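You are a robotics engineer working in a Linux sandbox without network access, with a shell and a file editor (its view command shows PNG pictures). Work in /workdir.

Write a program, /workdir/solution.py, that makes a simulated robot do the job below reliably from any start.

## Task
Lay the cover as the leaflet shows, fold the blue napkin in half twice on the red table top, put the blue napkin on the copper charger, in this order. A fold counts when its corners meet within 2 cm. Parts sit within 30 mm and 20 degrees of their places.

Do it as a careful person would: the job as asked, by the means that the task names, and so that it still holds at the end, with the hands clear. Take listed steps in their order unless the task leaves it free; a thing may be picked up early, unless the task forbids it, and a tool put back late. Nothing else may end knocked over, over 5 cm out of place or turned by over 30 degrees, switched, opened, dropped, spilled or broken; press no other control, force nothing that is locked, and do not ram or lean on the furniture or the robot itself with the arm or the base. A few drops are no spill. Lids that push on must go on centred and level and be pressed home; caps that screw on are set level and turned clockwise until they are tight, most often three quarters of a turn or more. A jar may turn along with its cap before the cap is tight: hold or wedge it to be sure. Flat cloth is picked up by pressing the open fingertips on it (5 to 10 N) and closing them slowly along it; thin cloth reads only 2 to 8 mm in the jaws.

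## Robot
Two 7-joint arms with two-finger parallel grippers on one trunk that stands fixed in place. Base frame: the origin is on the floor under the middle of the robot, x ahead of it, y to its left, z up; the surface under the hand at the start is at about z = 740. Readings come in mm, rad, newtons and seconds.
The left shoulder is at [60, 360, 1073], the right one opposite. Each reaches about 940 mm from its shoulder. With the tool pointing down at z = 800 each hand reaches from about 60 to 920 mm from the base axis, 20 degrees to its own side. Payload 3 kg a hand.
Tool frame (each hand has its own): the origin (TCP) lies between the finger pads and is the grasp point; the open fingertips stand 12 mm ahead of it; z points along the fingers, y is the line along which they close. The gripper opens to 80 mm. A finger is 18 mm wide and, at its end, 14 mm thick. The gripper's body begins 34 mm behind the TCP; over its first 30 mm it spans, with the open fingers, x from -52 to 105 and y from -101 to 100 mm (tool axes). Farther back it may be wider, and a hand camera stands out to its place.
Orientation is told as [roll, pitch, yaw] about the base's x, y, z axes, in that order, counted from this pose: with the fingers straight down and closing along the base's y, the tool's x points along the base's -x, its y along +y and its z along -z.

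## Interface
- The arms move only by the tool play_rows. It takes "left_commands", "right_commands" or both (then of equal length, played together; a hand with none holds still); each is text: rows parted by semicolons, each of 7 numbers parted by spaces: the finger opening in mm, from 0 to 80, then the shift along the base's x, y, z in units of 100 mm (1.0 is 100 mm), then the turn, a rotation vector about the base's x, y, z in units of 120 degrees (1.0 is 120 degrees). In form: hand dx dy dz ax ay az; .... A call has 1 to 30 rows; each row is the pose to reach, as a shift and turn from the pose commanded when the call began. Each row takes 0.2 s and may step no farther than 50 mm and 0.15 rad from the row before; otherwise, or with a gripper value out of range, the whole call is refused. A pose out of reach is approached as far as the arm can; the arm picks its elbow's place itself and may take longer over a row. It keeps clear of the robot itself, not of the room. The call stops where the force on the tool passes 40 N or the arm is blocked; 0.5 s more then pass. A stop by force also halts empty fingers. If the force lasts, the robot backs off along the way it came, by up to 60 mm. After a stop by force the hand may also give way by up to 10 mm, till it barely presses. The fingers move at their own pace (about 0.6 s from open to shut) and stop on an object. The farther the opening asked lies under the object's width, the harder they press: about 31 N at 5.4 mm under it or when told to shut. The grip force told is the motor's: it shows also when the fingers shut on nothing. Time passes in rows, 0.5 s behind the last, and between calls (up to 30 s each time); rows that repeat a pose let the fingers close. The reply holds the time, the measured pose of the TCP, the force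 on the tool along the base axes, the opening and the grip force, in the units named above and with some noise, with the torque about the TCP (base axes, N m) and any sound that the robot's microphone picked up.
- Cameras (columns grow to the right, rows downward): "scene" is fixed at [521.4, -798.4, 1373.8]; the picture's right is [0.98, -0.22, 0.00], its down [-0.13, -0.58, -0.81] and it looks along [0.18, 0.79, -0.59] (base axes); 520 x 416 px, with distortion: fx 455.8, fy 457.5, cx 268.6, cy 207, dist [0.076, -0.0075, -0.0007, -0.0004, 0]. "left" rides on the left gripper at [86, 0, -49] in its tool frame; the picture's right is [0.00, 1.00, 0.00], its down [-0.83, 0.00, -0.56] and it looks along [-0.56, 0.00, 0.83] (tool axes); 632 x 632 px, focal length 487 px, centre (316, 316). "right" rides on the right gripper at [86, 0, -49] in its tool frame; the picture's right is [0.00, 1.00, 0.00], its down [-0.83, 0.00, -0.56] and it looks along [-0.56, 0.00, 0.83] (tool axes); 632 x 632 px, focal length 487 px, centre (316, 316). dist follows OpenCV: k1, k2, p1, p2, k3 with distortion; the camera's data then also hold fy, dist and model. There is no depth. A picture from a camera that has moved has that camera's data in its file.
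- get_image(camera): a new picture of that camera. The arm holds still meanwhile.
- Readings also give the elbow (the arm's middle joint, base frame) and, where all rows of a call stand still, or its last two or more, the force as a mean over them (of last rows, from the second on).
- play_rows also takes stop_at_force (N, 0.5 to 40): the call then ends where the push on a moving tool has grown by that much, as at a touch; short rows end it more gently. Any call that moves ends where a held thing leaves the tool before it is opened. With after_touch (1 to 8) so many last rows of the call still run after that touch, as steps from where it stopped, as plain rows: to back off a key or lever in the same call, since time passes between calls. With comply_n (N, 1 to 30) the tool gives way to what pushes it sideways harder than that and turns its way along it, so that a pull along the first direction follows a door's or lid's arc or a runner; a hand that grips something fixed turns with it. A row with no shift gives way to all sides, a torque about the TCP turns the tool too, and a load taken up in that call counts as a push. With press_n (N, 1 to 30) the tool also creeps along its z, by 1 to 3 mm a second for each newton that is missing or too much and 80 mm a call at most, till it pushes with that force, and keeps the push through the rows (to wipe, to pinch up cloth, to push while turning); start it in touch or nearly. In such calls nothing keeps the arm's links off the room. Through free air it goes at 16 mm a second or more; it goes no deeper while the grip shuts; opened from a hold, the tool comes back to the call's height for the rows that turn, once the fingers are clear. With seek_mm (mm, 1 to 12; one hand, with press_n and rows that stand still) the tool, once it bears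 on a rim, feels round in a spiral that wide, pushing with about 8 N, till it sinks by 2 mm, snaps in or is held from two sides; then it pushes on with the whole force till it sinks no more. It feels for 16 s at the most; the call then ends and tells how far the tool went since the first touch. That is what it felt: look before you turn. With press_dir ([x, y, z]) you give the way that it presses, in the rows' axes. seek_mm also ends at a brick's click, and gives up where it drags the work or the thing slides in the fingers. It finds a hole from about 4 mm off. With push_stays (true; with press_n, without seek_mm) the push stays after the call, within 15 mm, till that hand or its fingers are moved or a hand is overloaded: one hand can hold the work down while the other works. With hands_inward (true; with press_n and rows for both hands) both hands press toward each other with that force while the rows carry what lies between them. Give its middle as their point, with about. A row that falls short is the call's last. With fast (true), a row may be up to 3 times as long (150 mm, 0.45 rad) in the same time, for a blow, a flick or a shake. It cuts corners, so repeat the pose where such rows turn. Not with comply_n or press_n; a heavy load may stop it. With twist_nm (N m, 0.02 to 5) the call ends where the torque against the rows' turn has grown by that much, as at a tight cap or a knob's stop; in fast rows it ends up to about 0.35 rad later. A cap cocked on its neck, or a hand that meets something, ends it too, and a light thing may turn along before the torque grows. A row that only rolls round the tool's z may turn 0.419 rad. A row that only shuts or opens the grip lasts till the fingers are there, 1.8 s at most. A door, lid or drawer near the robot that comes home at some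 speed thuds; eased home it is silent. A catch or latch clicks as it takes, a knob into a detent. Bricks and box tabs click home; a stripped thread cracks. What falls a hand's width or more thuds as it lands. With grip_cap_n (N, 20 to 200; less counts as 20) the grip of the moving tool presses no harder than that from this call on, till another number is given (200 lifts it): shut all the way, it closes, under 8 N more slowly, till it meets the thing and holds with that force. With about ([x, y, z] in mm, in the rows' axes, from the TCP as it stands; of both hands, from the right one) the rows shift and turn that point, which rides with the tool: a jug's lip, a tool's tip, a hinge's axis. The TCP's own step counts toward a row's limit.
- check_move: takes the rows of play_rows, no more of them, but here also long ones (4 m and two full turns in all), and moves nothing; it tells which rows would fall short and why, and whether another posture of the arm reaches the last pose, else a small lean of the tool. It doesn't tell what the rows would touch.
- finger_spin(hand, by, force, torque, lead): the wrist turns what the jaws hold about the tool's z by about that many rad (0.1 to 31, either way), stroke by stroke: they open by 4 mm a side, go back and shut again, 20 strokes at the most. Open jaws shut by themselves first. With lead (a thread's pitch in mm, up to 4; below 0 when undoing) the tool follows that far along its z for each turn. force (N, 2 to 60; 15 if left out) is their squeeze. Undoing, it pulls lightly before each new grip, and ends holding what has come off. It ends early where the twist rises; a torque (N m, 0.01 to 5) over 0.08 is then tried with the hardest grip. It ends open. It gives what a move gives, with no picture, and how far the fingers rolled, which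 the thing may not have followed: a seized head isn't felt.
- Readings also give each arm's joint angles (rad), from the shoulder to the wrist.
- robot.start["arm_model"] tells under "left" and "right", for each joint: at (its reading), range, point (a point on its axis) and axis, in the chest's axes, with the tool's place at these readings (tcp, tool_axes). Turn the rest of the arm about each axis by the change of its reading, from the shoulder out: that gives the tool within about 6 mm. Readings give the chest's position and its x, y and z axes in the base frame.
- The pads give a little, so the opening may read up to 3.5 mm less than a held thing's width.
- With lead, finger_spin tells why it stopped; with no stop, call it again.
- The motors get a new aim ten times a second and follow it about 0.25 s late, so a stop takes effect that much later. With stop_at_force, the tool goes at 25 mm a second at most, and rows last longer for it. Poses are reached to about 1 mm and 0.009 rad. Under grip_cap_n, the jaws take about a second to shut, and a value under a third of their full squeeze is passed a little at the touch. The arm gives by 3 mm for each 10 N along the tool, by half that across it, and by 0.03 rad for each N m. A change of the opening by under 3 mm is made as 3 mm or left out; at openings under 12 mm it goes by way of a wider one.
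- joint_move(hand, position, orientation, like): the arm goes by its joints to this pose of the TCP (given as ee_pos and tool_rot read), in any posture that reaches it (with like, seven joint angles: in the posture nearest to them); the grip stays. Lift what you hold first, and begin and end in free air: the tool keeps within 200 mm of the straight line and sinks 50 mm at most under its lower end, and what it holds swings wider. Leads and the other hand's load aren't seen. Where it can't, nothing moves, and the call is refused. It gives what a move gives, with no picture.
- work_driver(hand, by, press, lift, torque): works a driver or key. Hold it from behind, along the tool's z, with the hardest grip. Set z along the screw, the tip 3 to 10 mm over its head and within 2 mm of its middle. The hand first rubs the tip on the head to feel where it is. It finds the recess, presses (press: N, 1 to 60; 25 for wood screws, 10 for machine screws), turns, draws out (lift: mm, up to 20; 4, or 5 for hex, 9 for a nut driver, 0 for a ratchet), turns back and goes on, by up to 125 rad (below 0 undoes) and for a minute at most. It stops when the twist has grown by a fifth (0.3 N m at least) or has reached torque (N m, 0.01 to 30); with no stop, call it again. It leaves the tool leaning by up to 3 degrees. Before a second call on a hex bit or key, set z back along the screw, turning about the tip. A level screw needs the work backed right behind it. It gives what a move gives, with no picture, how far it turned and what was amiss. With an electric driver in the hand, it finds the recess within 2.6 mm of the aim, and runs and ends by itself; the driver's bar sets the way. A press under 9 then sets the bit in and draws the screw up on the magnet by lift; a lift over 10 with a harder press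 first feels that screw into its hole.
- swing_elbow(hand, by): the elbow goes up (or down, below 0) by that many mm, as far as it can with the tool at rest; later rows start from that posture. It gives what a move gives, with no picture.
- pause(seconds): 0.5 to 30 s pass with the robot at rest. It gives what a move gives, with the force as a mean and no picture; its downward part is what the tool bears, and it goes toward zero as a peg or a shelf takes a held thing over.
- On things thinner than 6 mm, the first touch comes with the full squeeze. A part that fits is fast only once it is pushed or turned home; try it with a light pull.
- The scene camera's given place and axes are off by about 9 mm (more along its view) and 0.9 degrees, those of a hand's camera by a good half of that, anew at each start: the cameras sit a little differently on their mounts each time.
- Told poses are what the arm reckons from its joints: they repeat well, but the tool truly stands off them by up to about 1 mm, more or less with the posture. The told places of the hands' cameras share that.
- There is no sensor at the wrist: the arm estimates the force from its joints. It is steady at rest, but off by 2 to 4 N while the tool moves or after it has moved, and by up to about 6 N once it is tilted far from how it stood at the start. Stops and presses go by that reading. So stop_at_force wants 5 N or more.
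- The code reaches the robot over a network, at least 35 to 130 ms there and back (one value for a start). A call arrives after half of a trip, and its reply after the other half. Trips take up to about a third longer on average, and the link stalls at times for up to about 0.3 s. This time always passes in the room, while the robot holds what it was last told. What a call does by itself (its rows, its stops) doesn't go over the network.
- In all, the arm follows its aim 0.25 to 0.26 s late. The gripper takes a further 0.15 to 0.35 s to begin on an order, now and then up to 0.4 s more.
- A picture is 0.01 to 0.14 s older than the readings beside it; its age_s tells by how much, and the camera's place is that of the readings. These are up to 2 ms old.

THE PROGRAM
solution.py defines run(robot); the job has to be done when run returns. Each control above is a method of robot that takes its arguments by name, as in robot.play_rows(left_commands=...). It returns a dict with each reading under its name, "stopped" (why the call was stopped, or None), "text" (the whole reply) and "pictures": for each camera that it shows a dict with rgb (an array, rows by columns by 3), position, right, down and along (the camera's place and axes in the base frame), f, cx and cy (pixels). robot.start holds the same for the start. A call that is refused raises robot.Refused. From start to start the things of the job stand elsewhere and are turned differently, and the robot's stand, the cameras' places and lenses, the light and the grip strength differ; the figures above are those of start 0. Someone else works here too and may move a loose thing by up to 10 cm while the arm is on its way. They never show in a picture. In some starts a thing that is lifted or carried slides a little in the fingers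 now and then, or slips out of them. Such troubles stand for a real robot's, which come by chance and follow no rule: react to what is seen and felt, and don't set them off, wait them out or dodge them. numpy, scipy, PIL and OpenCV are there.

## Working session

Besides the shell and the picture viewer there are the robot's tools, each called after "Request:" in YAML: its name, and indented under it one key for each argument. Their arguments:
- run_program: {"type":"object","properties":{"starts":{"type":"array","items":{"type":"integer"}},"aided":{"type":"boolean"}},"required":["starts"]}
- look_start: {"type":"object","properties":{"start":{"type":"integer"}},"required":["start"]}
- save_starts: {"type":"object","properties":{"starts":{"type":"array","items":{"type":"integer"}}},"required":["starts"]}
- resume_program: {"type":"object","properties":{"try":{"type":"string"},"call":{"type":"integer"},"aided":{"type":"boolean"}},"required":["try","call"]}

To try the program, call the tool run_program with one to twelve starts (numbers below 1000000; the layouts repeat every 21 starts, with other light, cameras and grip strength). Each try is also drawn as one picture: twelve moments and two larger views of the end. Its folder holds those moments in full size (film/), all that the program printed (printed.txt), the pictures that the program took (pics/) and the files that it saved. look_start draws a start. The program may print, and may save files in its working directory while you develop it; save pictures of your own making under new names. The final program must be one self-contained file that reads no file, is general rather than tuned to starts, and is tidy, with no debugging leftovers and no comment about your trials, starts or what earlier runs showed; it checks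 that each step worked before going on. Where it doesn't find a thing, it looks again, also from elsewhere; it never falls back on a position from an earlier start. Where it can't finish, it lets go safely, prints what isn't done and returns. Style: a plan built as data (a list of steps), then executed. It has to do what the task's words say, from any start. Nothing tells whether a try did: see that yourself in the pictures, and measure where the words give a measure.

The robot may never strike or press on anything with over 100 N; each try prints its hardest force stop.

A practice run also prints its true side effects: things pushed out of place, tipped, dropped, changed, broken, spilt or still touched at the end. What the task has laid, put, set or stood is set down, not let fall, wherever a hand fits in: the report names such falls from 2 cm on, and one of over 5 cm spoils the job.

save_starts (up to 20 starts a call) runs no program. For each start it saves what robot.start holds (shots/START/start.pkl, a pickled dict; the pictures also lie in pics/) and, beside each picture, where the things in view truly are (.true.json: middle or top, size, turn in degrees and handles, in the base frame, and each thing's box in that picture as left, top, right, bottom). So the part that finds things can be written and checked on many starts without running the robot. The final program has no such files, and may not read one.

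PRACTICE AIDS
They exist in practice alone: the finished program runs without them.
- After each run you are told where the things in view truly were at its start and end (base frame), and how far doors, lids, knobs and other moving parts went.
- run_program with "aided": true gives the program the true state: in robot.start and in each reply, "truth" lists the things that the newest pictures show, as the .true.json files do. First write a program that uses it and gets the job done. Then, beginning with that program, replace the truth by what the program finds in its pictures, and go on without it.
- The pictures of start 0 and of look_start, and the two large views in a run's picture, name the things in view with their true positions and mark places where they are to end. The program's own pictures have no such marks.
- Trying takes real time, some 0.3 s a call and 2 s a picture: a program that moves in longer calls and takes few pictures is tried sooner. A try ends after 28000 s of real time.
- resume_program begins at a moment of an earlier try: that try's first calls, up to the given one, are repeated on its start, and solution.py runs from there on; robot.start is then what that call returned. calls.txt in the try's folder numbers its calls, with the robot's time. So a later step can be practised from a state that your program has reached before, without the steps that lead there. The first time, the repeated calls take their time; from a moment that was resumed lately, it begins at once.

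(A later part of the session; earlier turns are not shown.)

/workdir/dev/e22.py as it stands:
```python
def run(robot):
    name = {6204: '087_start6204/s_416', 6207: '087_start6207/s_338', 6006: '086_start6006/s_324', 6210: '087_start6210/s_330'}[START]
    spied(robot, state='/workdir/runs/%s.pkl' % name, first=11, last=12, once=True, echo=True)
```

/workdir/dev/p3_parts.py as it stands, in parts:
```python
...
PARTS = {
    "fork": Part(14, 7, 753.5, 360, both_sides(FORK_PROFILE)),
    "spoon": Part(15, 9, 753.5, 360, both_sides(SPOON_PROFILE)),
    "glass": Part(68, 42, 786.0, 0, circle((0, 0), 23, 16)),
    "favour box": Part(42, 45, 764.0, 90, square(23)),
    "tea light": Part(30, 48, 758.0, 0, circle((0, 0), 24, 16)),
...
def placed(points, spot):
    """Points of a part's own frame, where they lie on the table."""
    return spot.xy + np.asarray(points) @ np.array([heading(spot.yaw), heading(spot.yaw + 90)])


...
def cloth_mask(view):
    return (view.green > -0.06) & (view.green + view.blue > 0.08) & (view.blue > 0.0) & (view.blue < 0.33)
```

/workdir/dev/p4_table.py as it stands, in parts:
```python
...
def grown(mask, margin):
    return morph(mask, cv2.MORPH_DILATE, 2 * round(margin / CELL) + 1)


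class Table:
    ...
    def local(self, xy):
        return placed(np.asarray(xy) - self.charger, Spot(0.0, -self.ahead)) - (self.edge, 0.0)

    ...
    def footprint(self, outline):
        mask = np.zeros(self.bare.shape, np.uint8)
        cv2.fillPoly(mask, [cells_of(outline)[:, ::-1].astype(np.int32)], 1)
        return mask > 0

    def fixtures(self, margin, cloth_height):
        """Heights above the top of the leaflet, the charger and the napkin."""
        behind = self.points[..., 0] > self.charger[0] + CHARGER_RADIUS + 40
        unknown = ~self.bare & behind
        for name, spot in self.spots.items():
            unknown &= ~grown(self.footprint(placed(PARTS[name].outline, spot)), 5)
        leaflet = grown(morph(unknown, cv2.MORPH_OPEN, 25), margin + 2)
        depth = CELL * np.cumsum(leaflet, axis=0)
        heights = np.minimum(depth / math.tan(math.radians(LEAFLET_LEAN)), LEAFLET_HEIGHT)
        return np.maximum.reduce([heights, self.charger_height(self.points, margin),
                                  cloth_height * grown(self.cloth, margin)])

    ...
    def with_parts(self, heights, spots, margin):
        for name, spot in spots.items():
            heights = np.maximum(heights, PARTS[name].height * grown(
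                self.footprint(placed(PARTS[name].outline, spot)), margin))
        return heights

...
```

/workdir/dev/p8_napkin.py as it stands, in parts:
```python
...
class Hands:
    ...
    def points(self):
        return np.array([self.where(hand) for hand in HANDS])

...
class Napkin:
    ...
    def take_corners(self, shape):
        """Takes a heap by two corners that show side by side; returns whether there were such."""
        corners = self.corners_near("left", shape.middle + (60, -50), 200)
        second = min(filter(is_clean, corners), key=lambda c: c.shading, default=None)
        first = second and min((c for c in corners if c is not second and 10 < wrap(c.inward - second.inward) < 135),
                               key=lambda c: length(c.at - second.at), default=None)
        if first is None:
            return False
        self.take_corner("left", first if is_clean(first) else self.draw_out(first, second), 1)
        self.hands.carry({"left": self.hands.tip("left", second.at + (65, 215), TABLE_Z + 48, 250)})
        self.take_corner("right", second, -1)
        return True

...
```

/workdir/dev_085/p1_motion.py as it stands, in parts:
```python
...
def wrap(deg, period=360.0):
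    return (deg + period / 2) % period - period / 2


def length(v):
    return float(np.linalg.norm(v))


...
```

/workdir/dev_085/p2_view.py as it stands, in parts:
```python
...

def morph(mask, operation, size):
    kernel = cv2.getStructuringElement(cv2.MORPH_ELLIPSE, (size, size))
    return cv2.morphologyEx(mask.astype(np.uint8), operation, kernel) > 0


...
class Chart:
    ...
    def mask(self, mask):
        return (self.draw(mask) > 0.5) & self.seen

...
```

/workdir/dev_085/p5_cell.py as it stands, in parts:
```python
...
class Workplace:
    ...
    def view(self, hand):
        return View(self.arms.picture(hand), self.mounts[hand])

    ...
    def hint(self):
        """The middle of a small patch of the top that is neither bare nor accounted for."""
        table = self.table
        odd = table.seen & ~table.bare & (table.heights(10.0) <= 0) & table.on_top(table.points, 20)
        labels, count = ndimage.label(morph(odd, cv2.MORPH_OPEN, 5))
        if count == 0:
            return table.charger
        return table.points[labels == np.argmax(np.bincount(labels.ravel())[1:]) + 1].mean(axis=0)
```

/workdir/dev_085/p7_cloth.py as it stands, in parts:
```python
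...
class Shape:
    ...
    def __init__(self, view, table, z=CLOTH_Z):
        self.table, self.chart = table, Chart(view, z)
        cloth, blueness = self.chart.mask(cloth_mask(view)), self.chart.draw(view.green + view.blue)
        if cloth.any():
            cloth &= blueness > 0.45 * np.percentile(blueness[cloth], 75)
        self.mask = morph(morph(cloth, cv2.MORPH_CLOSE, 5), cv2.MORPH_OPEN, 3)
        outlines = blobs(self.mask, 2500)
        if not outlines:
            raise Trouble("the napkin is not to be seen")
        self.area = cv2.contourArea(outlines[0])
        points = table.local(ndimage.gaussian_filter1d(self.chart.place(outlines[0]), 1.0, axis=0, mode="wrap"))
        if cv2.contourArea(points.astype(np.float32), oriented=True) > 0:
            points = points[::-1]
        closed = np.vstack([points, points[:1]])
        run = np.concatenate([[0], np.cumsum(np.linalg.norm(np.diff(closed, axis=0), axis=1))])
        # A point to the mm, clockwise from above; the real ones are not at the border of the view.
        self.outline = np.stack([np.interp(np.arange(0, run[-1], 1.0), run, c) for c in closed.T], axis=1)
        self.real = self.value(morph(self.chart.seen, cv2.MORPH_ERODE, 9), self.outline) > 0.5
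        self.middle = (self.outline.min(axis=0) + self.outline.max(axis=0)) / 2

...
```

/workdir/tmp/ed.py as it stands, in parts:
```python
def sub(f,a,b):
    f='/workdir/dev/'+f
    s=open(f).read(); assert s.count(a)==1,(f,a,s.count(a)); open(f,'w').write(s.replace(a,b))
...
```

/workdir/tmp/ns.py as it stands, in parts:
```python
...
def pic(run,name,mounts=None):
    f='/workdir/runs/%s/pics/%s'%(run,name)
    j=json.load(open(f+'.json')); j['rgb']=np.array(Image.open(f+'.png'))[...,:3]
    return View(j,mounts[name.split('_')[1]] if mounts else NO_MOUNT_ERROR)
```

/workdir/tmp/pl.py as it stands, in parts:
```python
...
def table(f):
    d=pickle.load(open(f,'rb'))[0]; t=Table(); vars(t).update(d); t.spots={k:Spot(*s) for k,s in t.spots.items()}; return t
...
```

```bash
cd /workdir; cat dev/full.py dev/spy.py dev/e21.py dev/e22.py; cat tmp/ns.py; cat tmp/t3.py; ls runs | tail -40
```

```text
class Counting:
    def __init__(self, robot):
        self._r, self.n, self.start, self.Refused = robot, 0, robot.start, robot.Refused
    def __getattr__(self, name):
        f = getattr(self._r, name)
        def g(**k):
            self.n += 1
            return f(**k)
        return g
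def dump(w, n, name):
    pickle.dump((vars(w.table) | {'spots': {k: tuple(s) for k, s in w.table.spots.items()}}, w.mounts, n.middle, n.hands.empty, n.open_side), open(name, 'wb'))
def load(w, n, name):
    d, w.mounts, n.middle, n.hands.empty, n.open_side = pickle.load(open(name, 'rb'))
    vars(w.table).update(d); w.table.spots = {k: Spot(*s) for k, s in w.table.spots.items()}
def spy_cover(w, c):
    def tr(name, t):
        a = w.table.spots[name]; way = c.carrying_way(name, t)
        print('  %.0f %s %s c%d %s->%s lift %s' % (w.arms.reply['clock'], name, t.hand, t.cost, I([*a.xy, a.yaw]), I([*t.goal.xy, t.goal.yaw]), I([p[2] - t.pick.pose[2] for p in way[::3]])), flush=True)
    wrapm(c, 'transfer', before=tr)
    wrapm(c, 'pull', before=lambda name, t: print('  %.0f pull' % w.arms.reply['clock'], name, w.table.spots[name], I(t.start), I(t.end)))
def spied(robot, state=None, first=0, last=None, once=False, echo=False):
    aided = 'truth' in robot.start
    robot = Counting(robot)
    w = Workplace(robot)
    plan = make_plan(w)
    n, c = plan[6].action.__self__, plan[7].action.__self__
    if state: load(w, n, state)
    spy(w, n, aided); spy_cover(w, c)
    log = []
    qf = open('q.txt', 'w')
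    def traced(r, *a, **k):
        g = w.arms
        print(robot.n, '%.0f' % g.reply['clock'], *[(I(g.measured(h)), np.round(g.reply[h + '_joint angles'], 1).tolist()) for h in HANDS], (r or '')[:30], file=qf, flush=True)
    wrapm(w.arms, 'play', after=traced); wrapm(w.arms, 'swing_to', after=traced); wrapm(w.arms, 'raise_elbow', after=traced)
    def wrapped(i, step):
        def f():
            name = 's_%d.pkl' % robot.n
            dump(w, n, name)
            print('== %d %s  call %d T %.0f' % (i, step.what, robot.n, w.arms.reply['clock']), flush=True)
            try: step.action()
            except Exception as e:
                if not isinstance(e, Trouble): import traceback; traceback.print_exc(file=__import__('sys').stdout); log.append('EXC')
                log.append('%d@%.0f %s' % (i, w.arms.reply['clock'], str(e)[:70])); raise
            if aided and i in (8, 9, 10, 11):
                t = truth_of(w)
                if t:
                    k = np.array(t['own_corners']); D = np.linalg.norm(k[:, None] - k, axis=2)
                    log.append('F%d %s' % (i - 7, I(np.sort(D, axis=1)[:, 1].max()) if i == 8 else I(D.max())))
        return step._replace(action=f)
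    steps = [wrapped(i, s) for i, s in enumerate(plan)]
    if first: steps = [s._replace(action=(lambda s=s, done=[]: s.action() if done else done.append(1))) if i < first else s for i, s in enumerate(steps)]
    if once: steps = [s._replace(attempts=1) if i >= 6 else s for i, s in enumerate(steps)]
    import traceback, sys, io
    out = open('log.txt', 'w'); so = sys.stdout; sys.stdout = out
    try:
        undone = execute(steps[:last])
    except Exception:
        traceback.print_exc(file=out); undone = ['crash']; log.append(traceback.format_exc()[-400:])
    sys.stdout = so; out.close()
    if echo: print(open('log.txt').read()[-1750:])
    print('UNDONE' if undone else 'DONE', log)


import os, pickle
np.set_printoptions(precision=0, suppress=True, linewidth=200)
def truth_of(w, cams=('scene', 'left', 'right')):
    for cam in cams:
        for t in w.arms.robot.get_image(camera=cam).get('truth', []):
            if t['name'] == 'blue napkin': return t
def nap(w, tag=''):
    t = truth_of(w)
    if t is None: return print('   ', tag, 'no truth')
    c = np.array(t['own_corners']); l = np.hstack([w.table.local(c[:, :2]), c[:, 2:] - 740])
    D = [[length(a - b) for a in c] for b in c]
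    print('    T %.0f' % w.arms.reply['clock'], tag, np.rint(l).astype(int).tolist(), 'open', t['lies_open'], 'top', int(t['top_z'] - 740), 'sides', [int(D[i][i - 1]) for i in range(4)], 'max', int(np.max(D)), flush=True)
def wrapm(obj, name, before=None, after=None):
    f = getattr(obj, name)
    def g(*a, **k):
        if before: before(*a, **k)
        r = f(*a, **k)
        if after: after(r, *a, **k)
        return r
    setattr(obj, name, g)
def I(a): return np.rint(np.asarray(a, float)).astype(int).tolist()
def spy(w, n, aided=True):
    g = w.arms
    def stop(s, paths, *a, **o):
        if s and 'stop_at_force' not in o:
            print('   STOP', g.reply['clock'], s, [l[:160] for l in g.reply['text'].split('\n') if 'reach' in l or 'clear' in l or 'short' in l], {h: (I(g.measured(h)), I(p[-1]), I(g.reply[h + '_elbow'])) for h, p in paths.items()}, flush=True)
    wrapm(g, 'play', after=stop)
    wrapm(g, 'can_play', after=lambda r, p: print('   can', r, [I(g.reply[h + '_elbow']) for h in HANDS], flush=True))
    T = (lambda tag: nap(w, tag)) if aided else (lambda tag: None)
    def looked(sh, *a, **k):
        s = sh.sheet(); print('  look %.0f' % g.reply['clock'], I(s.corners), 'size %.0f %.0f turn %.0f miss %s fill %.2f' % (*s[1:4], I(s[4]), s[5]), flush=True); T('')
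    wrapm(n, 'look', after=looked)
    wrapm(n, 'corners_near', after=lambda r, h, *a: print('  corners', h, [(I(c.at), int(c.inward), int(c.angle), c.legs, round(c.shading, 2)) for c in r], flush=True))
    wrapm(n.hands, 'pinch', after=lambda r, h, *a: print('  pinch', h, r, I([*a[0].at, a[0].yaw]), g.width(h), n.hands.empty[h], flush=True))
    wrapm(n.hands, 'tauten', after=lambda r: (print('  taut %.0f' % r, I(n.hands.points())), T('')))
    def sc(c, t): print('  scoop', I(c)); T('before')
    wrapm(n.hands, 'scoop', before=sc, after=lambda r, c, t: print('   widths', n.hands.last, r, flush=True))
    wrapm(g, 'play', after=lambda *a, **k: g.opening['left'] == 0 and setattr(n.hands, 'last', [g.width(h) for h in HANDS]))
    wrapm(n, 'drag_end', before=lambda c, s: print('  drag', I(s)), after=lambda *a: T('dragged'))
    wrapm(n.hands, 'let_go', before=lambda *a: (print('  let go', I(n.hands.points()), [g.width(h) for h in HANDS]), T('held')))
    wrapm(n.hands, 'open_wide', before=lambda *a: (print('  open', I(n.hands.points()), [g.width(h) for h in HANDS], [I(g.aim[h][3:]) for h in HANDS]), T('held')))
    def glanced(sh, h, at, yaw, d, *a):
        if d > 300: print('  glance', h, 'area %.2f' % (sh.area / NAPKIN ** 2), 'len', I(length(sh.tips(HEAD)[0] - HEAD)), [(I(c.at), c.legs, round(c.shading, 2)) for c in sh.corners()], flush=True); T('')
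    wrapm(n, 'glance', after=glanced)
    forces = []
    wrapm(g, 'play', after=lambda *a, **k: forces.append(round(float((g.force('right') - g.force('left'))[1] / 2), 1)))
    wrapm(n.hands, 'tauten', before=lambda: forces.clear(), after=lambda r: print('  forces', forces[:2], forces[-7:]))
    for way in ('take_hem', 'take_corners', 'take_askew'): wrapm(n, way, after=lambda r, s, way=way: print('  ' + way, r, 'area %.2f' % (s.area / NAPKIN ** 2), flush=True))
    wrapm(n, 'free_corners', after=lambda *a: T('free'))
    nc = Shape.end_corner
    def near(self, e, *a):
        r = nc(self, e, *a); print('    end', I(r), 'expected', I(e), flush=True); return r
    Shape.end_corner = near
LAID = {13: '015_start13', 15: '015_start15', 17: '015_start17'}
START = int(os.getcwd().split('start')[-1]) if 'start' in os.getcwd() else 0
RUN = int(os.getcwd().split('/')[-1].split('_')[0]) if os.getcwd().split('/')[-1][:1].isdigit() else 0
def resumed(robot, fresh=False):
    w = Workplace(robot)
    d, w.mounts = pickle.load(open('/workdir/runs/%s/laid.pkl' % LAID[START], 'rb'))
    vars(w.table).update(d); w.table.spots = {n: Spot(*s) for n, s in w.table.spots.items()}
    w.table.cloth[:] = False
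    if fresh: w.find_edge(); print('edge', w.table.edge, w.table.ahead, w.table.charger)
    else: w.table.edge, w.table.ahead = 450 - w.table.charger[0], 0.0
    n = Napkin(w); spy(w, n)
    return w, n


def run(robot):
    kind = {0: 1, 1: 2, 2: 4, 3: 4}.get(START % 100)
    scoop, plan_of, state = Hands.scoop, make_plan, {'done': False}
    def failing(self, points, layers):
        if layers == kind and not state['done']:
            state['done'], keep = True, LAYERS[layers]
            print('INJECT')
            LAYERS[layers] = ((9, 9), (9, 9))
            try: return scoop(self, points, layers)
            finally: LAYERS[layers] = keep
        return scoop(self, points, layers)
    Hands.scoop = failing
    def planned(place):
        plan = plan_of(place)
        plan[6] = plan[6]._replace(attempts=1)
        plan[8:12] = [s._replace(attempts=3, redo=None) for s in plan[8:12]]
        return plan
    globals()['make_plan'] = planned
    spied(robot)


def run(robot):
    name = {6204: '087_start6204/s_416', 6207: '087_start6207/s_338', 6006: '086_start6006/s_324', 6210: '087_start6210/s_330'}[START]
    spied(robot, state='/workdir/runs/%s.pkl' % name, first=11, last=12, once=True, echo=True)
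import json,pickle,glob,sys,numpy as np
from PIL import Image
exec(''.join(open('/workdir/dev/'+f).read() for f in 'p1_motion.py p2_view.py p3_parts.py p4_table.py p5_cell.py p6_cover.py p7_cloth.py p8_napkin.py p9_job.py'.split()))
np.set_printoptions(precision=1, suppress=True, linewidth=200)
def state(run,name=None):
    name=name or sorted(glob.glob('/workdir/runs/%s/s_*.pkl'%run),key=lambda f:int(f.split('_')[-1][:-4]))[-1].split('/')[-1]
    d,mounts,*rest=pickle.load(open('/workdir/runs/%s/%s'%(run,name),'rb'))
    t=Table(); vars(t).update(d); t.spots={k:Spot(*s) for k,s in t.spots.items()}
    return t,mounts
def pic(run,name,mounts=None):
    f='/workdir/runs/%s/pics/%s'%(run,name)
    j=json.load(open(f+'.json')); j['rgb']=np.array(Image.open(f+'.png'))[...,:3]
    return View(j,mounts[name.split('_')[1]] if mounts else NO_MOUNT_ERROR)
exec(open('/workdir/tmp/ns.py').read())
import os,re
out=[]
for run in ['087_start6205','087_start6206']:
    t,m=state(run)
    names=sorted(f[:-4] for f in os.listdir('/workdir/runs/%s/pics'%run) if f.endswith('png'))
    i=[k for k,n in enumerate(names) if 'scene' in n][1]
    for n in names[i-1:i+3]:
        if 'scene' in n: continue
        v=pic(run,n,m); s=Shape(v,t)
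        im=np.clip(v.rgb,0,255).astype(np.uint8).copy()
        px=v.project(with_z(t.base(s.outline),CLOTH_Z)).astype(np.int32)
        cv2.polylines(im,[px],True,(255,255,0),1)
        for c in s.corners(): cv2.circle(im,tuple(v.project(with_z(t.base(c.at),CLOTH_Z)).astype(int)),5,(0,255,0),1)
        cv2.putText(im,run[-4:]+n,(5,20),0,.6,(0,255,0)); out.append(im)
print(len(out))
out=out[:6]
while len(out)%3: out.append(out[0]*0)
Image.fromarray(np.vstack([np.hstack(out[i:i+3]) for i in range(0,len(out),3)])).save('/workdir/tmp/a.png')
084_start4006
084_start4007
084_start4008
084_start4009
085_start5004
085_start5005
085_start5006
085_start5007
085_start5008
085_start5009
085_start5010
085_start5011
085_start5012
085_start5013
085_start5014
085_start5015
086_start6001
086_start6002
086_start6003
086_start6004
086_start6005
086_start6006
086_start6007
086_start6008
086_start6102
086_start6103
086_start6105
087_start6200
087_start6201
087_start6202
087_start6203
087_start6204
087_start6205
087_start6206
087_start6207
087_start6208
087_start6209
087_start6210
087_start6211
088_start6204
```

```bash
cd /workdir; cat tmp/t2.py; cat tmp/ed.py; for s in 6200 6201 6202 6203 6205 6206 6208 6209 6211; do echo "--- $s"; tail -n 12 runs/087_start$s/printed.txt | cut -c1-420; done
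```

```text
exec(open('/workdir/tmp/ns.py').read())
t,m=state('087_start6203')
print(t.spots, t.charger)
P=Planner(t)
goals={name: Spot(t.from_charger(*at), t.ahead) for name, at in COVER.items()}
for n in t.spots: print(n,{h:len(g) for h,g in P.picks(n,t.spots).items()})
later=list(COVER)[1:]
for away in [*zip(later), *itertools.combinations(later, 2)]:
    r=P.route('fork', goals['fork'], {n: s for n, s in t.spots.items() if n not in away})
    print(away, bool(r))
for n in later: print(n, P.set_aside(n,goals))
S={'fork':t.spots['fork']}
maps=P.maps(S,'fork')
print({h:len(P.grasps('fork',goals['fork'],h,maps,False)) for h in HANDS})
H=maps[2]
im=np.dstack([np.clip(H*4,0,255),t.bare*100,t.cloth*255]).astype(np.uint8)
im[t.footprint(placed(PARTS['fork'].outline,goals['fork']))]+=np.uint8(90)
Image.fromarray(im[::-1,::-1][60:,100:620]).resize((1040,720),0).save('/workdir/tmp/h.png')
def sub(f,a,b):
    f='/workdir/dev/'+f
    s=open(f).read(); assert s.count(a)==1,(f,a,s.count(a)); open(f,'w').write(s.replace(a,b))
def between(f,a,b,new):
    f='/workdir/dev/'+f
    s=open(f).read(); i=s.index(a); j=s.index(b,i+1) if b else len(s); open(f,'w').write(s[:i]+new+s[j:])
--- 6200
UNDONE ['1@206 the glass is not to be seen', '1@323 the glass is not to be seen', '1@429 the glass is not to be seen', '1@534 the glass is not to be seen']
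--- 6201
UNDONE ['F1 8', "9@531 the layers of the napkin's end did not lie flat in the fingers", '9@548 the napkin measures 313 by 164 mm, not 333 by 166', '9@555 the napkin measures 313 by 164 mm, not 333 by 166']
--- 6202
DONE ['F1 6', 'F2 6', 'F3 8', "11@785 the layers of the napkin's end did not lie flat in the fingers", 'F4 8']
--- 6203
UNDONE ['1@60 no way to bring the fork to its place', '1@62 no way to bring the fork to its place', '1@65 no way to bring the fork to its place', '1@67 no way to bring the fork to its place']
--- 6205
UNDONE ['6@363 the right hand did not get there (fell short)']
--- 6206
DONE ['F1 7', 'F2 8', 'F3 6', 'F4 6']
--- 6208
DONE ['F1 6', 'F2 7', 'F3 6', 'F4 7']
--- 6209
DONE ['F1 8', 'F2 6', 'F3 5', 'F4 5']
--- 6211
DONE ['F1 8', 'F2 7', 'F3 6', 'F4 8']
```

```bash
cd /workdir; python3 - <<'E'
exec(open('tmp/ed.py').read())
sub('p4_table.py','''        unknown = ~self.bare & behind
        for name, spot in self.spots.items():
            unknown &= ~grown(self.footprint(placed(PARTS[name].outline, spot)), 5)
        leaflet = grown(morph(unknown, cv2.MORPH_OPEN, 25), margin + 2)
''','''        no_part = ~grown(self.with_parts(np.zeros(self.bare.shape), self.spots, 0) > 0, 5)
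        leaflet = grown(morph(~self.bare & behind & no_part, cv2.MORPH_OPEN, 25), margin + 2)
''')
sub('p4_table.py','''cloth_height * grown(self.cloth, margin)])''','''cloth_height * grown(largest(self.cloth & no_part), margin)])''')
sub('p2_view.py','''def morph(mask, operation, size):''','''def largest(mask):
    """A mask's largest connected part."""
    labels, _ = ndimage.label(mask)
    return labels == 1 + np.bincount(labels.ravel(), minlength=2)[1:].argmax()


def morph(mask, operation, size):''')
sub('p5_cell.py','''        labels, count = ndimage.label(morph(odd, cv2.MORPH_OPEN, 5))
        if count == 0:
            return table.charger
        return table.points[labels == np.argmax(np.bincount(labels.ravel())[1:]) + 1].mean(axis=0)''','''        patch = largest(morph(odd, cv2.MORPH_OPEN, 5))
        return table.points[patch].mean(axis=0) if patch.any() else table.charger''')
E
python3 tmp/t2.py; python3 tmp/t3.py
```

```text
{'fork': Spot(xy=array([826.9, 331.6]), yaw=np.float64(-88.82263502726164)), 'spoon': Spot(xy=array([747.1, 267.7]), yaw=np.float64(-104.93844469129647)), 'tea light': Spot(xy=array([783.9, 109. ]), yaw=0.0), 'glass': Spot(xy=array([715.7,  24.2]), yaw=0.0), 'favour box': Spot(xy=array([ 734.6, -428.2]), yaw=np.float64(28.07886664728734))} [ 650.6 -171.1]
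fork {'left': 60, 'right': 0}
spoon {'left': 56, 'right': 0}
tea light {'left': 12, 'right': 3}
glass {'left': 13, 'right': 13}
favour box {'left': 0, 'right': 21}
('spoon',) False
('glass',) True
('favour box',) False
('tea light',) False
('spoon', 'glass') True
('spoon', 'favour box') False
('spoon', 'tea light') False
('glass', 'favour box') True
('glass', 'tea light') True
('favour box', 'tea light') False
spoon Transfer(cost=np.float64(50.69079595726728), hand='left', pick=Grasp(cost=np.float64(4.63738724416627), pose=array([ 747.1,  267.7,  753.5,    0. ,    0. , -104.9]), opening=35.0), place=Grasp(cost=np.float64(6.053408713101009), pose=array([690. , 120. , 753.5,   0. ,   0. ,  60. ]), opening=23.0), goal=Spot(xy=array([690., 120.]), yaw=np.float64(60.0356871787718)))
glass Transfer(cost=np.float64(40.32287918067109), hand='right', pick=Grasp(cost=np.float64(0.32186557198508353), pose=array([715.7,  24.2, 786. ,   0. ,   0. ,  45. ]), opening=68.0), place=Grasp(cost=np.float64(0.0010136086860018168), pose=array([ 610., -560.,  786.,    0.,    0.,   -0.]), opening=56.0), goal=Spot(xy=array([ 610., -560.]), yaw=0))
favour box Transfer(cost=np.float64(41.56568274291707), hand='right', pick=Grasp(cost=np.float64(0.8311335216512327), pose=array([ 734.6, -428.2,  764. ,    0. ,    0. ,   28.1]), opening=71.0), place=Grasp(cost=np.float64(0.7345492212658331), pose=array([ 650., -440.,  764.,    0.,    0.,    0.]), opening=59.0), goal=Spot(xy=array([ 650., -440.]), yaw=0.03568717877180442))
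tea light Transfer(cost=np.float64(45.48346085040559), hand='left', pick=Grasp(cost=np.float64(3.3994026986624406), pose=array([783.9, 109. , 758. ,   0. ,   0. ,   0. ]), opening=74.0), place=Grasp(cost=np.float64(2.0840581517431507), pose=array([710., 120., 758.,   0.,   0., -75.]), opening=62.0), goal=Spot(xy=array([710., 120.]), yaw=0))
{'left': 33, 'right': 33}
6
```

View /workdir/tmp/a.png

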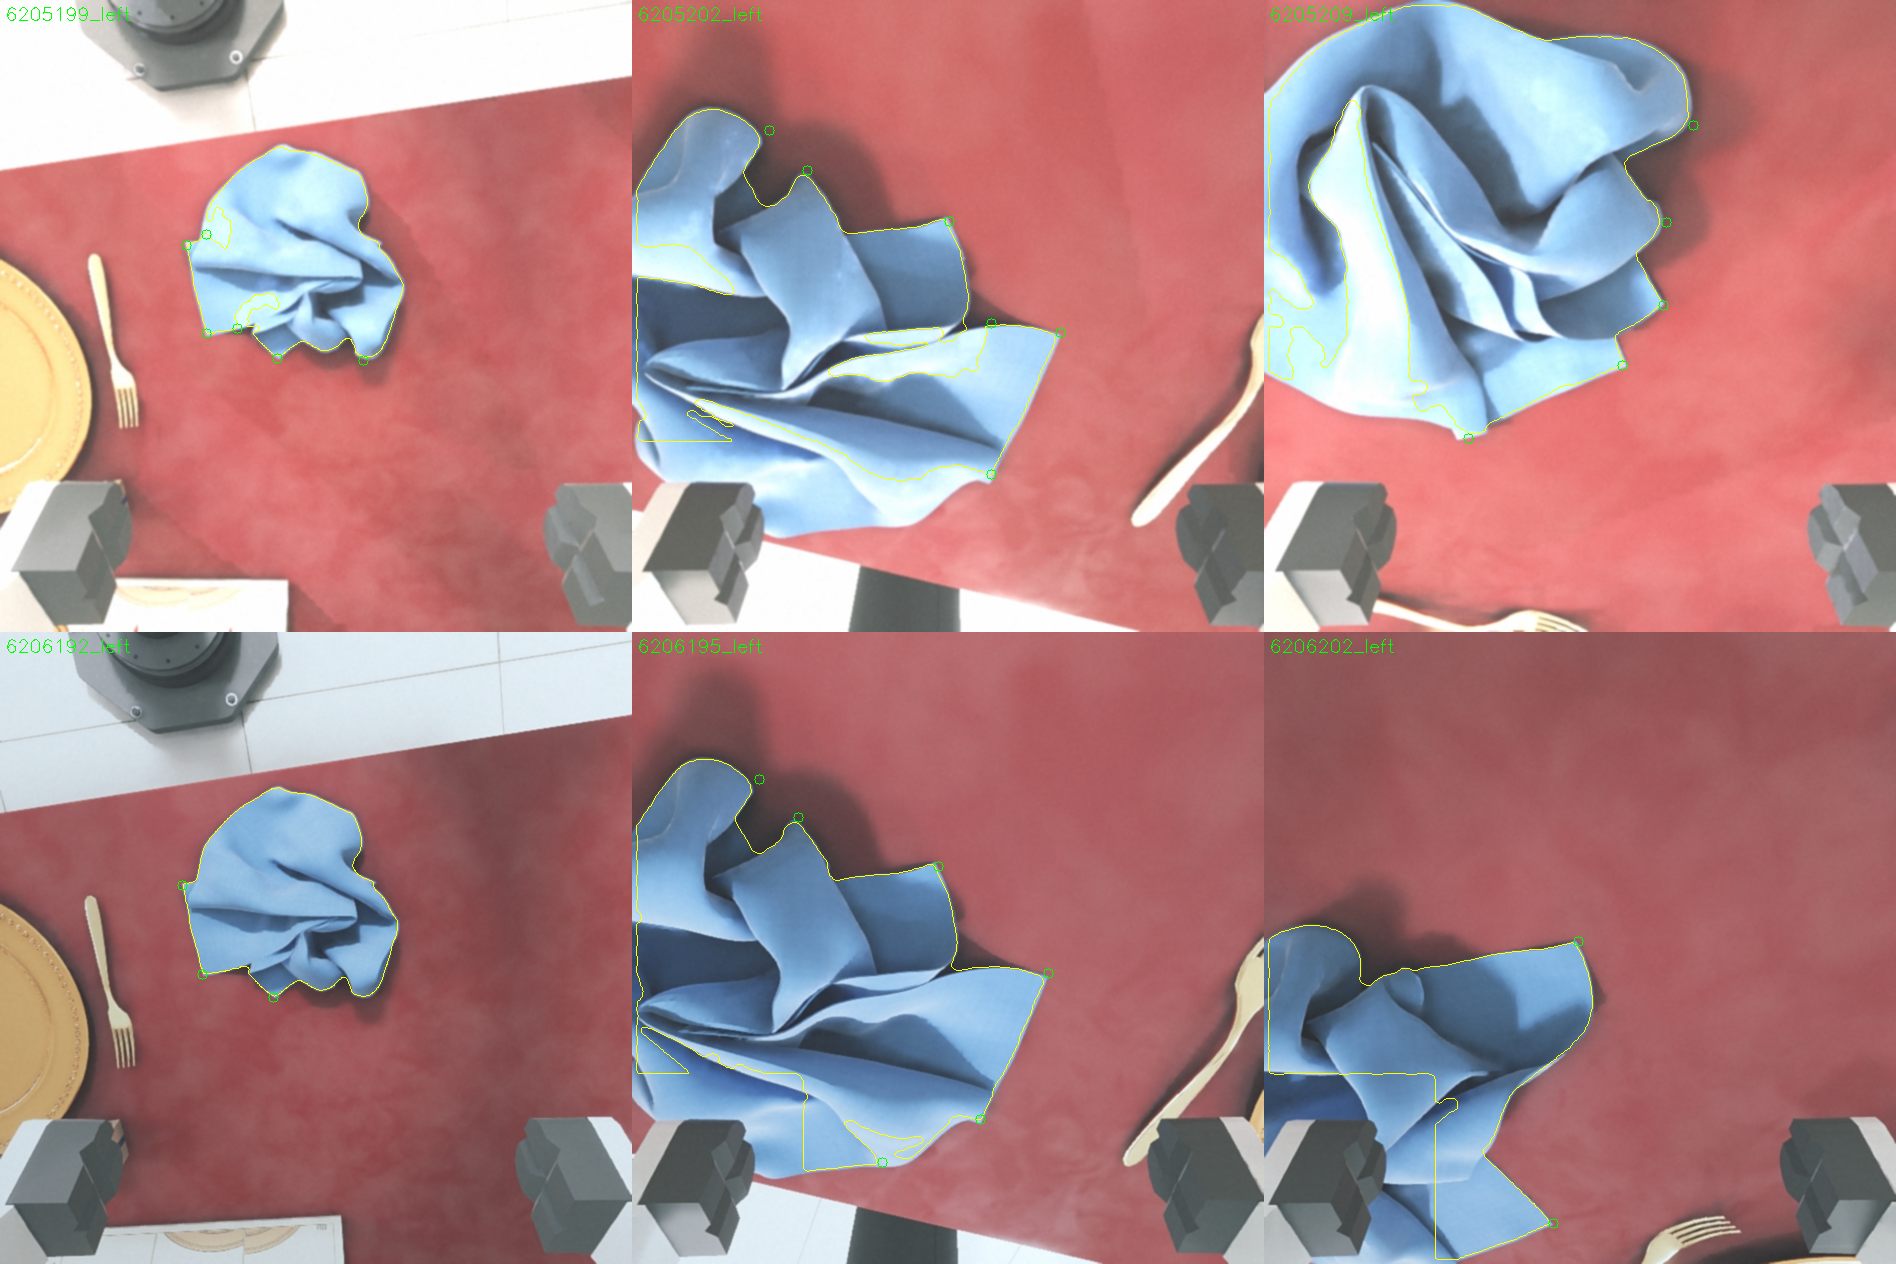

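```bash
cd /workdir; cat > tmp/t4.py <<'E'
exec(open('/workdir/tmp/ns.py').read())
def show(run,n,pts):
    v=pic(run,n)
    for x,y in pts: print(run[-4:],n,(x,y),v.rgb[y,x],'g %.2f b %.2f'%(v.green[y,x],v.blue[y,x]))
show('087_start6205','202_left',[(320,350),(280,360),(60,270),(250,500),(300,500),(200,500),(380,360),(150,600),(500,510),(540,460),(600,380)])
show('087_start6205','209_left',[(85,200),(120,300),(140,380),(30,330),(180,400),(60,400)])
show('087_start6205','199_left',[(215,228),(260,303),(300,200),(400,50),(100,100),(120,385),(30,400)])
show('087_start6206','195_left',[(270,515),(260,505),(300,500),(150,600),(330,590)])
show('087_start6206','192_left',[(400,50),(100,100)])
E
python3 tmp/t4.py
```

```text
6205 202_left (320, 350) [213.3 244.8 254.7] g 0.14 b 0.04
6205 202_left (280, 360) [229.  253.3 254.1] g 0.10 b 0.00
6205 202_left (60, 270) [224.6 253.  254.1] g 0.12 b 0.00
6205 202_left (250, 500) [242.1 254.7 254.9] g 0.05 b 0.00
6205 202_left (300, 500) [241.3 254.3 254.5] g 0.05 b 0.00
6205 202_left (200, 500) [194.9 234.5 254.7] g 0.18 b 0.08
6205 202_left (380, 360) [181.2 223.7 254.5] g 0.21 b 0.13
6205 202_left (150, 600) [254.8 253.9 254.5] g -0.00 b 0.00
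6205 202_left (500, 510) [159.3 113.2 105.2] g -0.33 b -0.07
6205 202_left (540, 460) [96.  80.8 77.2] g -0.16 b -0.04
6205 202_left (600, 380) [172.7 105.9 105.4] g -0.47 b -0.00
6205 209_left (85, 200) [234.8 254.7 254.8] g 0.08 b 0.00
6205 209_left (120, 300) [253.2 254.  254. ] g 0.00 b -0.00
6205 209_left (140, 380) [216.4 252.5 254.9] g 0.15 b 0.01
6205 209_left (30, 330) [210.3 254.8 254.9] g 0.19 b 0.00
6205 209_left (180, 400) [197.9 243.3 254.9] g 0.20 b 0.05
6205 209_left (60, 400) [246.3 254.3 254.9] g 0.03 b 0.00
6205 199_left (215, 228) [220.8 254.5 255. ] g 0.14 b 0.00
6205 199_left (260, 303) [217.6 254.9 254.9] g 0.16 b 0.00
6205 199_left (300, 200) [210.1 248.8 254.7] g 0.17 b 0.02
6205 199_left (400, 50) [254.9 254.5 254.9] g -0.00 b 0.00
6205 199_left (100, 100) [254.8 254.8 254.8] g 0.00 b -0.00
6205 199_left (120, 385) [254.7 254.3 239.7] g -0.00 b -0.06
6205 199_left (30, 400) [254.3 234.4 163.3] g -0.08 b -0.35
6206 195_left (270, 515) [191.7 217.  239.9] g 0.12 b 0.10
6206 195_left (260, 505) [181.9 212.8 238.8] g 0.15 b 0.11
6206 195_left (300, 500) [181.9 210.7 237.6] g 0.14 b 0.12
6206 195_left (150, 600) [224.9 238.7 246.1] g 0.06 b 0.03
6206 195_left (330, 590) [186.  122.7 128.6] g -0.40 b 0.04
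6206 192_left (400, 50) [222.1 233.7 241.2] g 0.05 b 0.03
6206 192_left (100, 100) [215.7 226.  233.3] g 0.05 b 0.03
```

```bash
cd /workdir; python3 - <<'E'
exec(open('tmp/ed.py').read())
sub('p7_cloth.py','''        self.mask = morph(morph(cloth, cv2.MORPH_CLOSE, 5), cv2.MORPH_OPEN, 3)
''','''        # Where the light bleaches it, the cloth can be told from the top but not from the floor.
        bleached = self.chart.mask((view.rgb[..., 2] > 225) & (view.green > -0.02) & (view.blue > -0.02))
        bleached &= table.local(self.chart.points)[..., 0] > 6
        whole = morph(morph(cloth | bleached, cv2.MORPH_CLOSE, 5), cv2.MORPH_OPEN, 3)
        self.mask = ndimage.binary_propagation(largest(cloth) & whole, mask=whole)
''')
sub('p3_parts.py','(view.blue > 0.0) & (view.blue < 0.33)','(view.blue > -0.01) & (view.blue < 0.33)')
sub('p8_napkin.py','''        first = second and min((c for c in corners if c is not second and 10 < wrap(c.inward - second.inward) < 135),
''','''        first = second and min((c for c in corners if length(c.at - second.at) > 45 and 10 < wrap(c.inward - second.inward) < 135),
''')
E
python3 tmp/t3.py
```

```text
6
```

View /workdir/tmp/a.png

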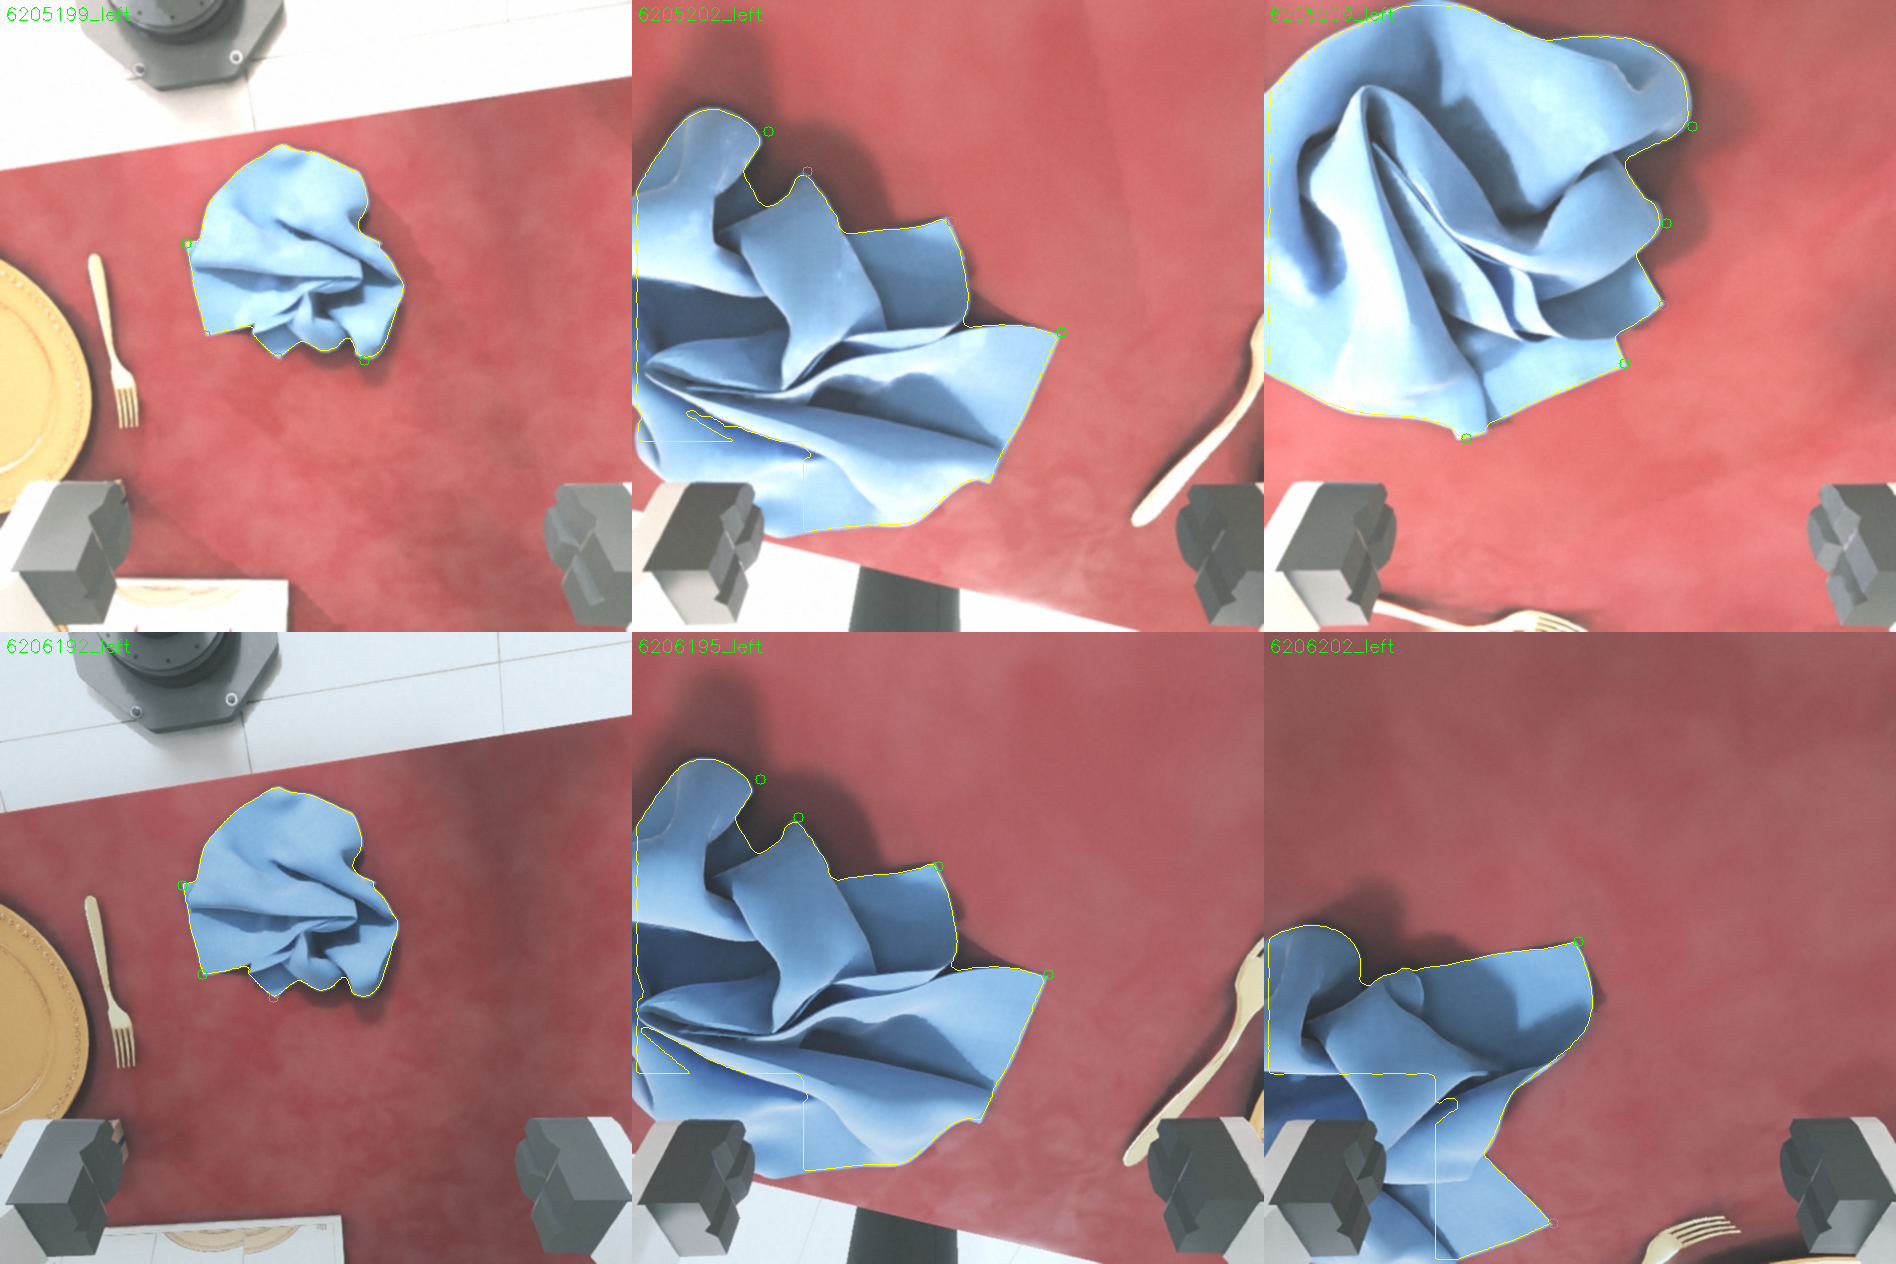

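```bash
cd /workdir; grep -n -B3 -A3 "moving the" runs/087_start6200/log.txt runs/087_start6202/log.txt runs/085_start5011/log.txt | cut -c1-260; ls runs/087_start6200 runs/087_start6200/pics | head -80; grep -l "moving the" runs/08[0-8]*/log.txt | wc -l; ls runs/08[0-8]*/log.txt | wc -l;  grep -h "moving the" runs/0[78]*/log.txt | sort | uniq -c
```

```text
runs/087_start6200/log.txt-2-== 1 lay the fork  call 39 T 57
runs/087_start6200/log.txt-3-  67 glass right c47 [734, 32, 0]->[650, -540, 0] lift [18, 18, 53, 53, 43, 43, 53, 53, 53, 18, 18, 18]
runs/087_start6200/log.txt-4-   STOP 79.8 stopped in row 10 (right hand): the held thing left the tool; the commanded pose is now the measured one [] {'right': ([688, -89, 839, 0, 0, 36], [650, -540, 804, 0, 0, 0], [333, -321, 1249])}
runs/087_start6200/log.txt:5:moving the glass: the right hand did not get there (stopped in row 10 (right hand): the held thing left the tool; the commanded pose is now the measured one)
runs/087_start6200/log.txt-6-lay the fork: the glass is not to be seen
runs/087_start6200/log.txt-7-== 1 lay the fork  call 117 T 206
runs/087_start6200/log.txt-8-lay the fork: the glass is not to be seen
--
runs/087_start6202/log.txt-10-  218 favour box right c129 [873, -311, 41]->[809, 58, 0] lift [18, 47, 47, 41, 41, 18, 18, 18]
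runs/087_start6202/log.txt-11-  234 favour box right c150 [787, -288, 38]->[809, 58, 0] lift [49, 49, 49, 49, 50, 50, 48, 46, 45, 47, 49, 51, 51, 51]
runs/087_start6202/log.txt-12-   STOP 255.8 stopped in row 6 (right hand): the held thing left the tool; the commanded pose is now the measured one [] {'right': ([738, 49, 815, 0, 30, 174], [809, 58, 815, 0, 30, 180], [353, -254, 1170])}
runs/087_start6202/log.txt:13:moving the favour box: the right hand did not get there (stopped in row 6 (right hand): the held thing left the tool; the commanded pose is now the measured one)
runs/087_start6202/log.txt-14-  279 favour box left c72 [732, -30, 0]->[809, 58, 0] lift [50, 49, 49, 14, 13]
runs/087_start6202/log.txt-15-== 5 lay the tea light  call 148 T 299
runs/087_start6202/log.txt-16-  316 tea light left c42 [733, 201, 0]->[530, 160, 0] lift [18, 18, 18, 46, 46]
runs/087_start6202/log.txt-17-  344 tea light right c86 [529, 163, 0]->[844, -71, 0] lift [42, 42, 43, 43, 43, 43, 43]
runs/087_start6202/log.txt-18-   STOP 358.8 stopped in row 16 (right hand): the held thing left the tool; the commanded pose is now the measured one [] {'right': ([774, -20, 801, 0, -15, 40], [844, -71, 801, 0, -15, 30], [375, -309, 1143])}
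runs/087_start6202/log.txt:19:moving the tea light: the right hand did not get there (stopped in row 16 (right hand): the held thing left the tool; the commanded pose is now the measured one)
runs/087_start6202/log.txt-20-  397 tea light right c86 [691, -40, 0]->[844, -71, 0] lift [44, 43, 43, 14]
runs/087_start6202/log.txt-21-== 6 spread the napkin  call 208 T 417
runs/087_start6202/log.txt-22-  look 427 [[55, 464], [-2, 350], [175, 256], [240, 443]] size 188 162 turn -26 miss [15, 27, 20, 10] fill 1.01
--
runs/085_start5011/log.txt-7-== 3 lay the glass  call 89 T 164
runs/085_start5011/log.txt-8-  170 glass right c48 [681, 105, 0]->[799, -311, 0] lift 96
runs/085_start5011/log.txt-9-   STOP 181.6 stopped in row 5 (right hand): the held thing left the tool; the commanded pose is now the measured one [] {'right': ([681, 104, 880, 0, 0, 0], [681, 105, 882, 0, 0, 0], [335, -216, 1174])}
runs/085_start5011/log.txt:10:moving the glass: the right hand did not get there (stopped in row 5 (right hand): the held thing left the tool; the commanded pose is now the measured one)
runs/085_start5011/log.txt-11-  203 glass right c40 [672, 47, 0]->[799, -311, 0] lift 64
runs/085_start5011/log.txt-12-lay the glass: the glass is not to be seen
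runs/085_start5011/log.txt-13-== 3 lay the glass  call 172 T 312
runs/085_start5011/log.txt-14-  411 glass right c40 [672, 47, 0]->[799, -311, 0] lift 64
runs/085_start5011/log.txt:15:moving the glass: it is not in the fingers
runs/085_start5011/log.txt-16-lay the glass: the glass is not to be seen
runs/085_start5011/log.txt-17-== 3 lay the glass  call 289 T 532
runs/085_start5011/log.txt-18-lay the glass: the glass is not to be seen
runs/087_start6200:
calls.txt
film
film.png
log.txt
pics
printed.txt
q.txt
s_0.pkl
s_117.pkl
s_180.pkl
s_242.pkl
s_39.pkl
solution.py

runs/087_start6200/pics:
000_left.json
000_left.png
000_right.json
000_right.png
000_scene.json
000_scene.png
001_right.json
001_right.png
004_right.json
004_right.png
007_right.json
007_right.png
009_right.json
009_right.png
011_right.json
011_right.png
014_right.json
014_right.png
016_right.json
016_right.png
020_left.json
020_left.png
022_left.json
022_left.png
024_left.json
024_left.png
027_left.json
027_left.png
029_left.json
029_left.png
032_left.json
032_left.png
034_left.json
034_left.png
038_right.json
038_right.png
041_right.json
041_right.png
043_right.json
043_right.png
047_left.json
047_left.png
051_right.json
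051_right.png
054_right.json
054_right.png
056_right.json
056_right.png
066_right.json
066_right.png
069_right.json
069_right.png
071_right.json
071_right.png
074_right.json
074_right.png
076_right.json
076_right.png
080_left.json
080_left.png
084_right.json
084_right.png
088_left.json
088_left.png
20
60
      1 moving the favour box: it is not in the fingers
      1 moving the favour box: something is in the way at its place
      1 moving the favour box: the right hand did not get there (fell short)
      1 moving the favour box: the right hand did not get there (stopped in row 21 (right hand): the held thing left the tool; the commanded pose is now the measured one)
      3 moving the favour box: the right hand did not get there (stopped in row 3 (right hand): the held thing left the tool; the commanded pose is now the measured one)
      1 moving the favour box: the right hand did not get there (stopped in row 4 (right hand): the held thing left the tool; the commanded pose is now the measured one)
      1 moving the favour box: the right hand did not get there (stopped in row 6 (right hand): the held thing left the tool; the commanded pose is now the measured one)
      4 moving the fork: it is not in the fingers
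      1 moving the fork: the left hand did not get there (stopped in row 3 (left hand): the held thing left the tool; the commanded pose is now the measured one)
      1 moving the fork: the left hand did not get there (stopped in row 4 (left hand): the held thing left the tool; the commanded pose is now the measured one)
      3 moving the fork: the left hand did not get there (stopped in row 5 (left hand): the held thing left the tool; the commanded pose is now the measured one)
      1 moving the glass: it is not in the fingers
      1 moving the glass: something is in the way at its place
      1 moving the glass: the right hand did not get there (stopped in row 10 (right hand): the held thing left the tool; the commanded pose is now the measured one)
      1 moving the glass: the right hand did not get there (stopped in row 3 (right hand): the held thing left the tool; the commanded pose is now the measured one)
      1 moving the glass: the right hand did not get there (stopped in row 5 (right hand): the held thing left the tool; the commanded pose is now the measured one)
      2 moving the spoon: it is not in the fingers
      1 moving the spoon: something is in the way at its place
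      1 moving the spoon: the fingers met something on the way down
      1 moving the spoon: the left hand did not get there (stopped in row 18 (left hand): the held thing left the tool; the commanded pose is now the measured one)
      1 moving the spoon: the left hand did not get there (stopped in row 4 (left hand): the held thing left the tool; the commanded pose is now the measured one)
      2 moving the spoon: the left hand did not get there (stopped in row 5 (left hand): the held thing left the tool; the commanded pose is now the measured one)
      1 moving the spoon: the left hand did not get there (stopped in row 6 (left hand): the held thing left the tool; the commanded pose is now the measured one)
      1 moving the spoon: the right hand did not get there (stopped in row 1 (right hand): the held thing left the tool; the commanded pose is now the measured one)
      1 moving the spoon: the right hand did not get there (stopped in row 10 (right hand): the held thing left the tool; the commanded pose is now the measured one)
      1 moving the spoon: the right hand did not get there (stopped in row 2 (right hand): the held thing left the tool; the commanded pose is now the measured one)
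      1 moving the tea light: it is not in the fingers
      1 moving the tea light: something is in the way at its place
      1 moving the tea light: the right hand did not get there (stopped in row 16 (right hand): the held thing left the tool; the commanded pose is now the measured one)
      1 moving the tea light: the right hand did not get there (stopped in row 6 (right hand): the held thing left the tool; the commanded pose is now the measured one)
      1 moving the tea light: the right hand did not get there (stopped in row 8 (right hand): the held thing left the tool; the commanded pose is now the measured one)
```

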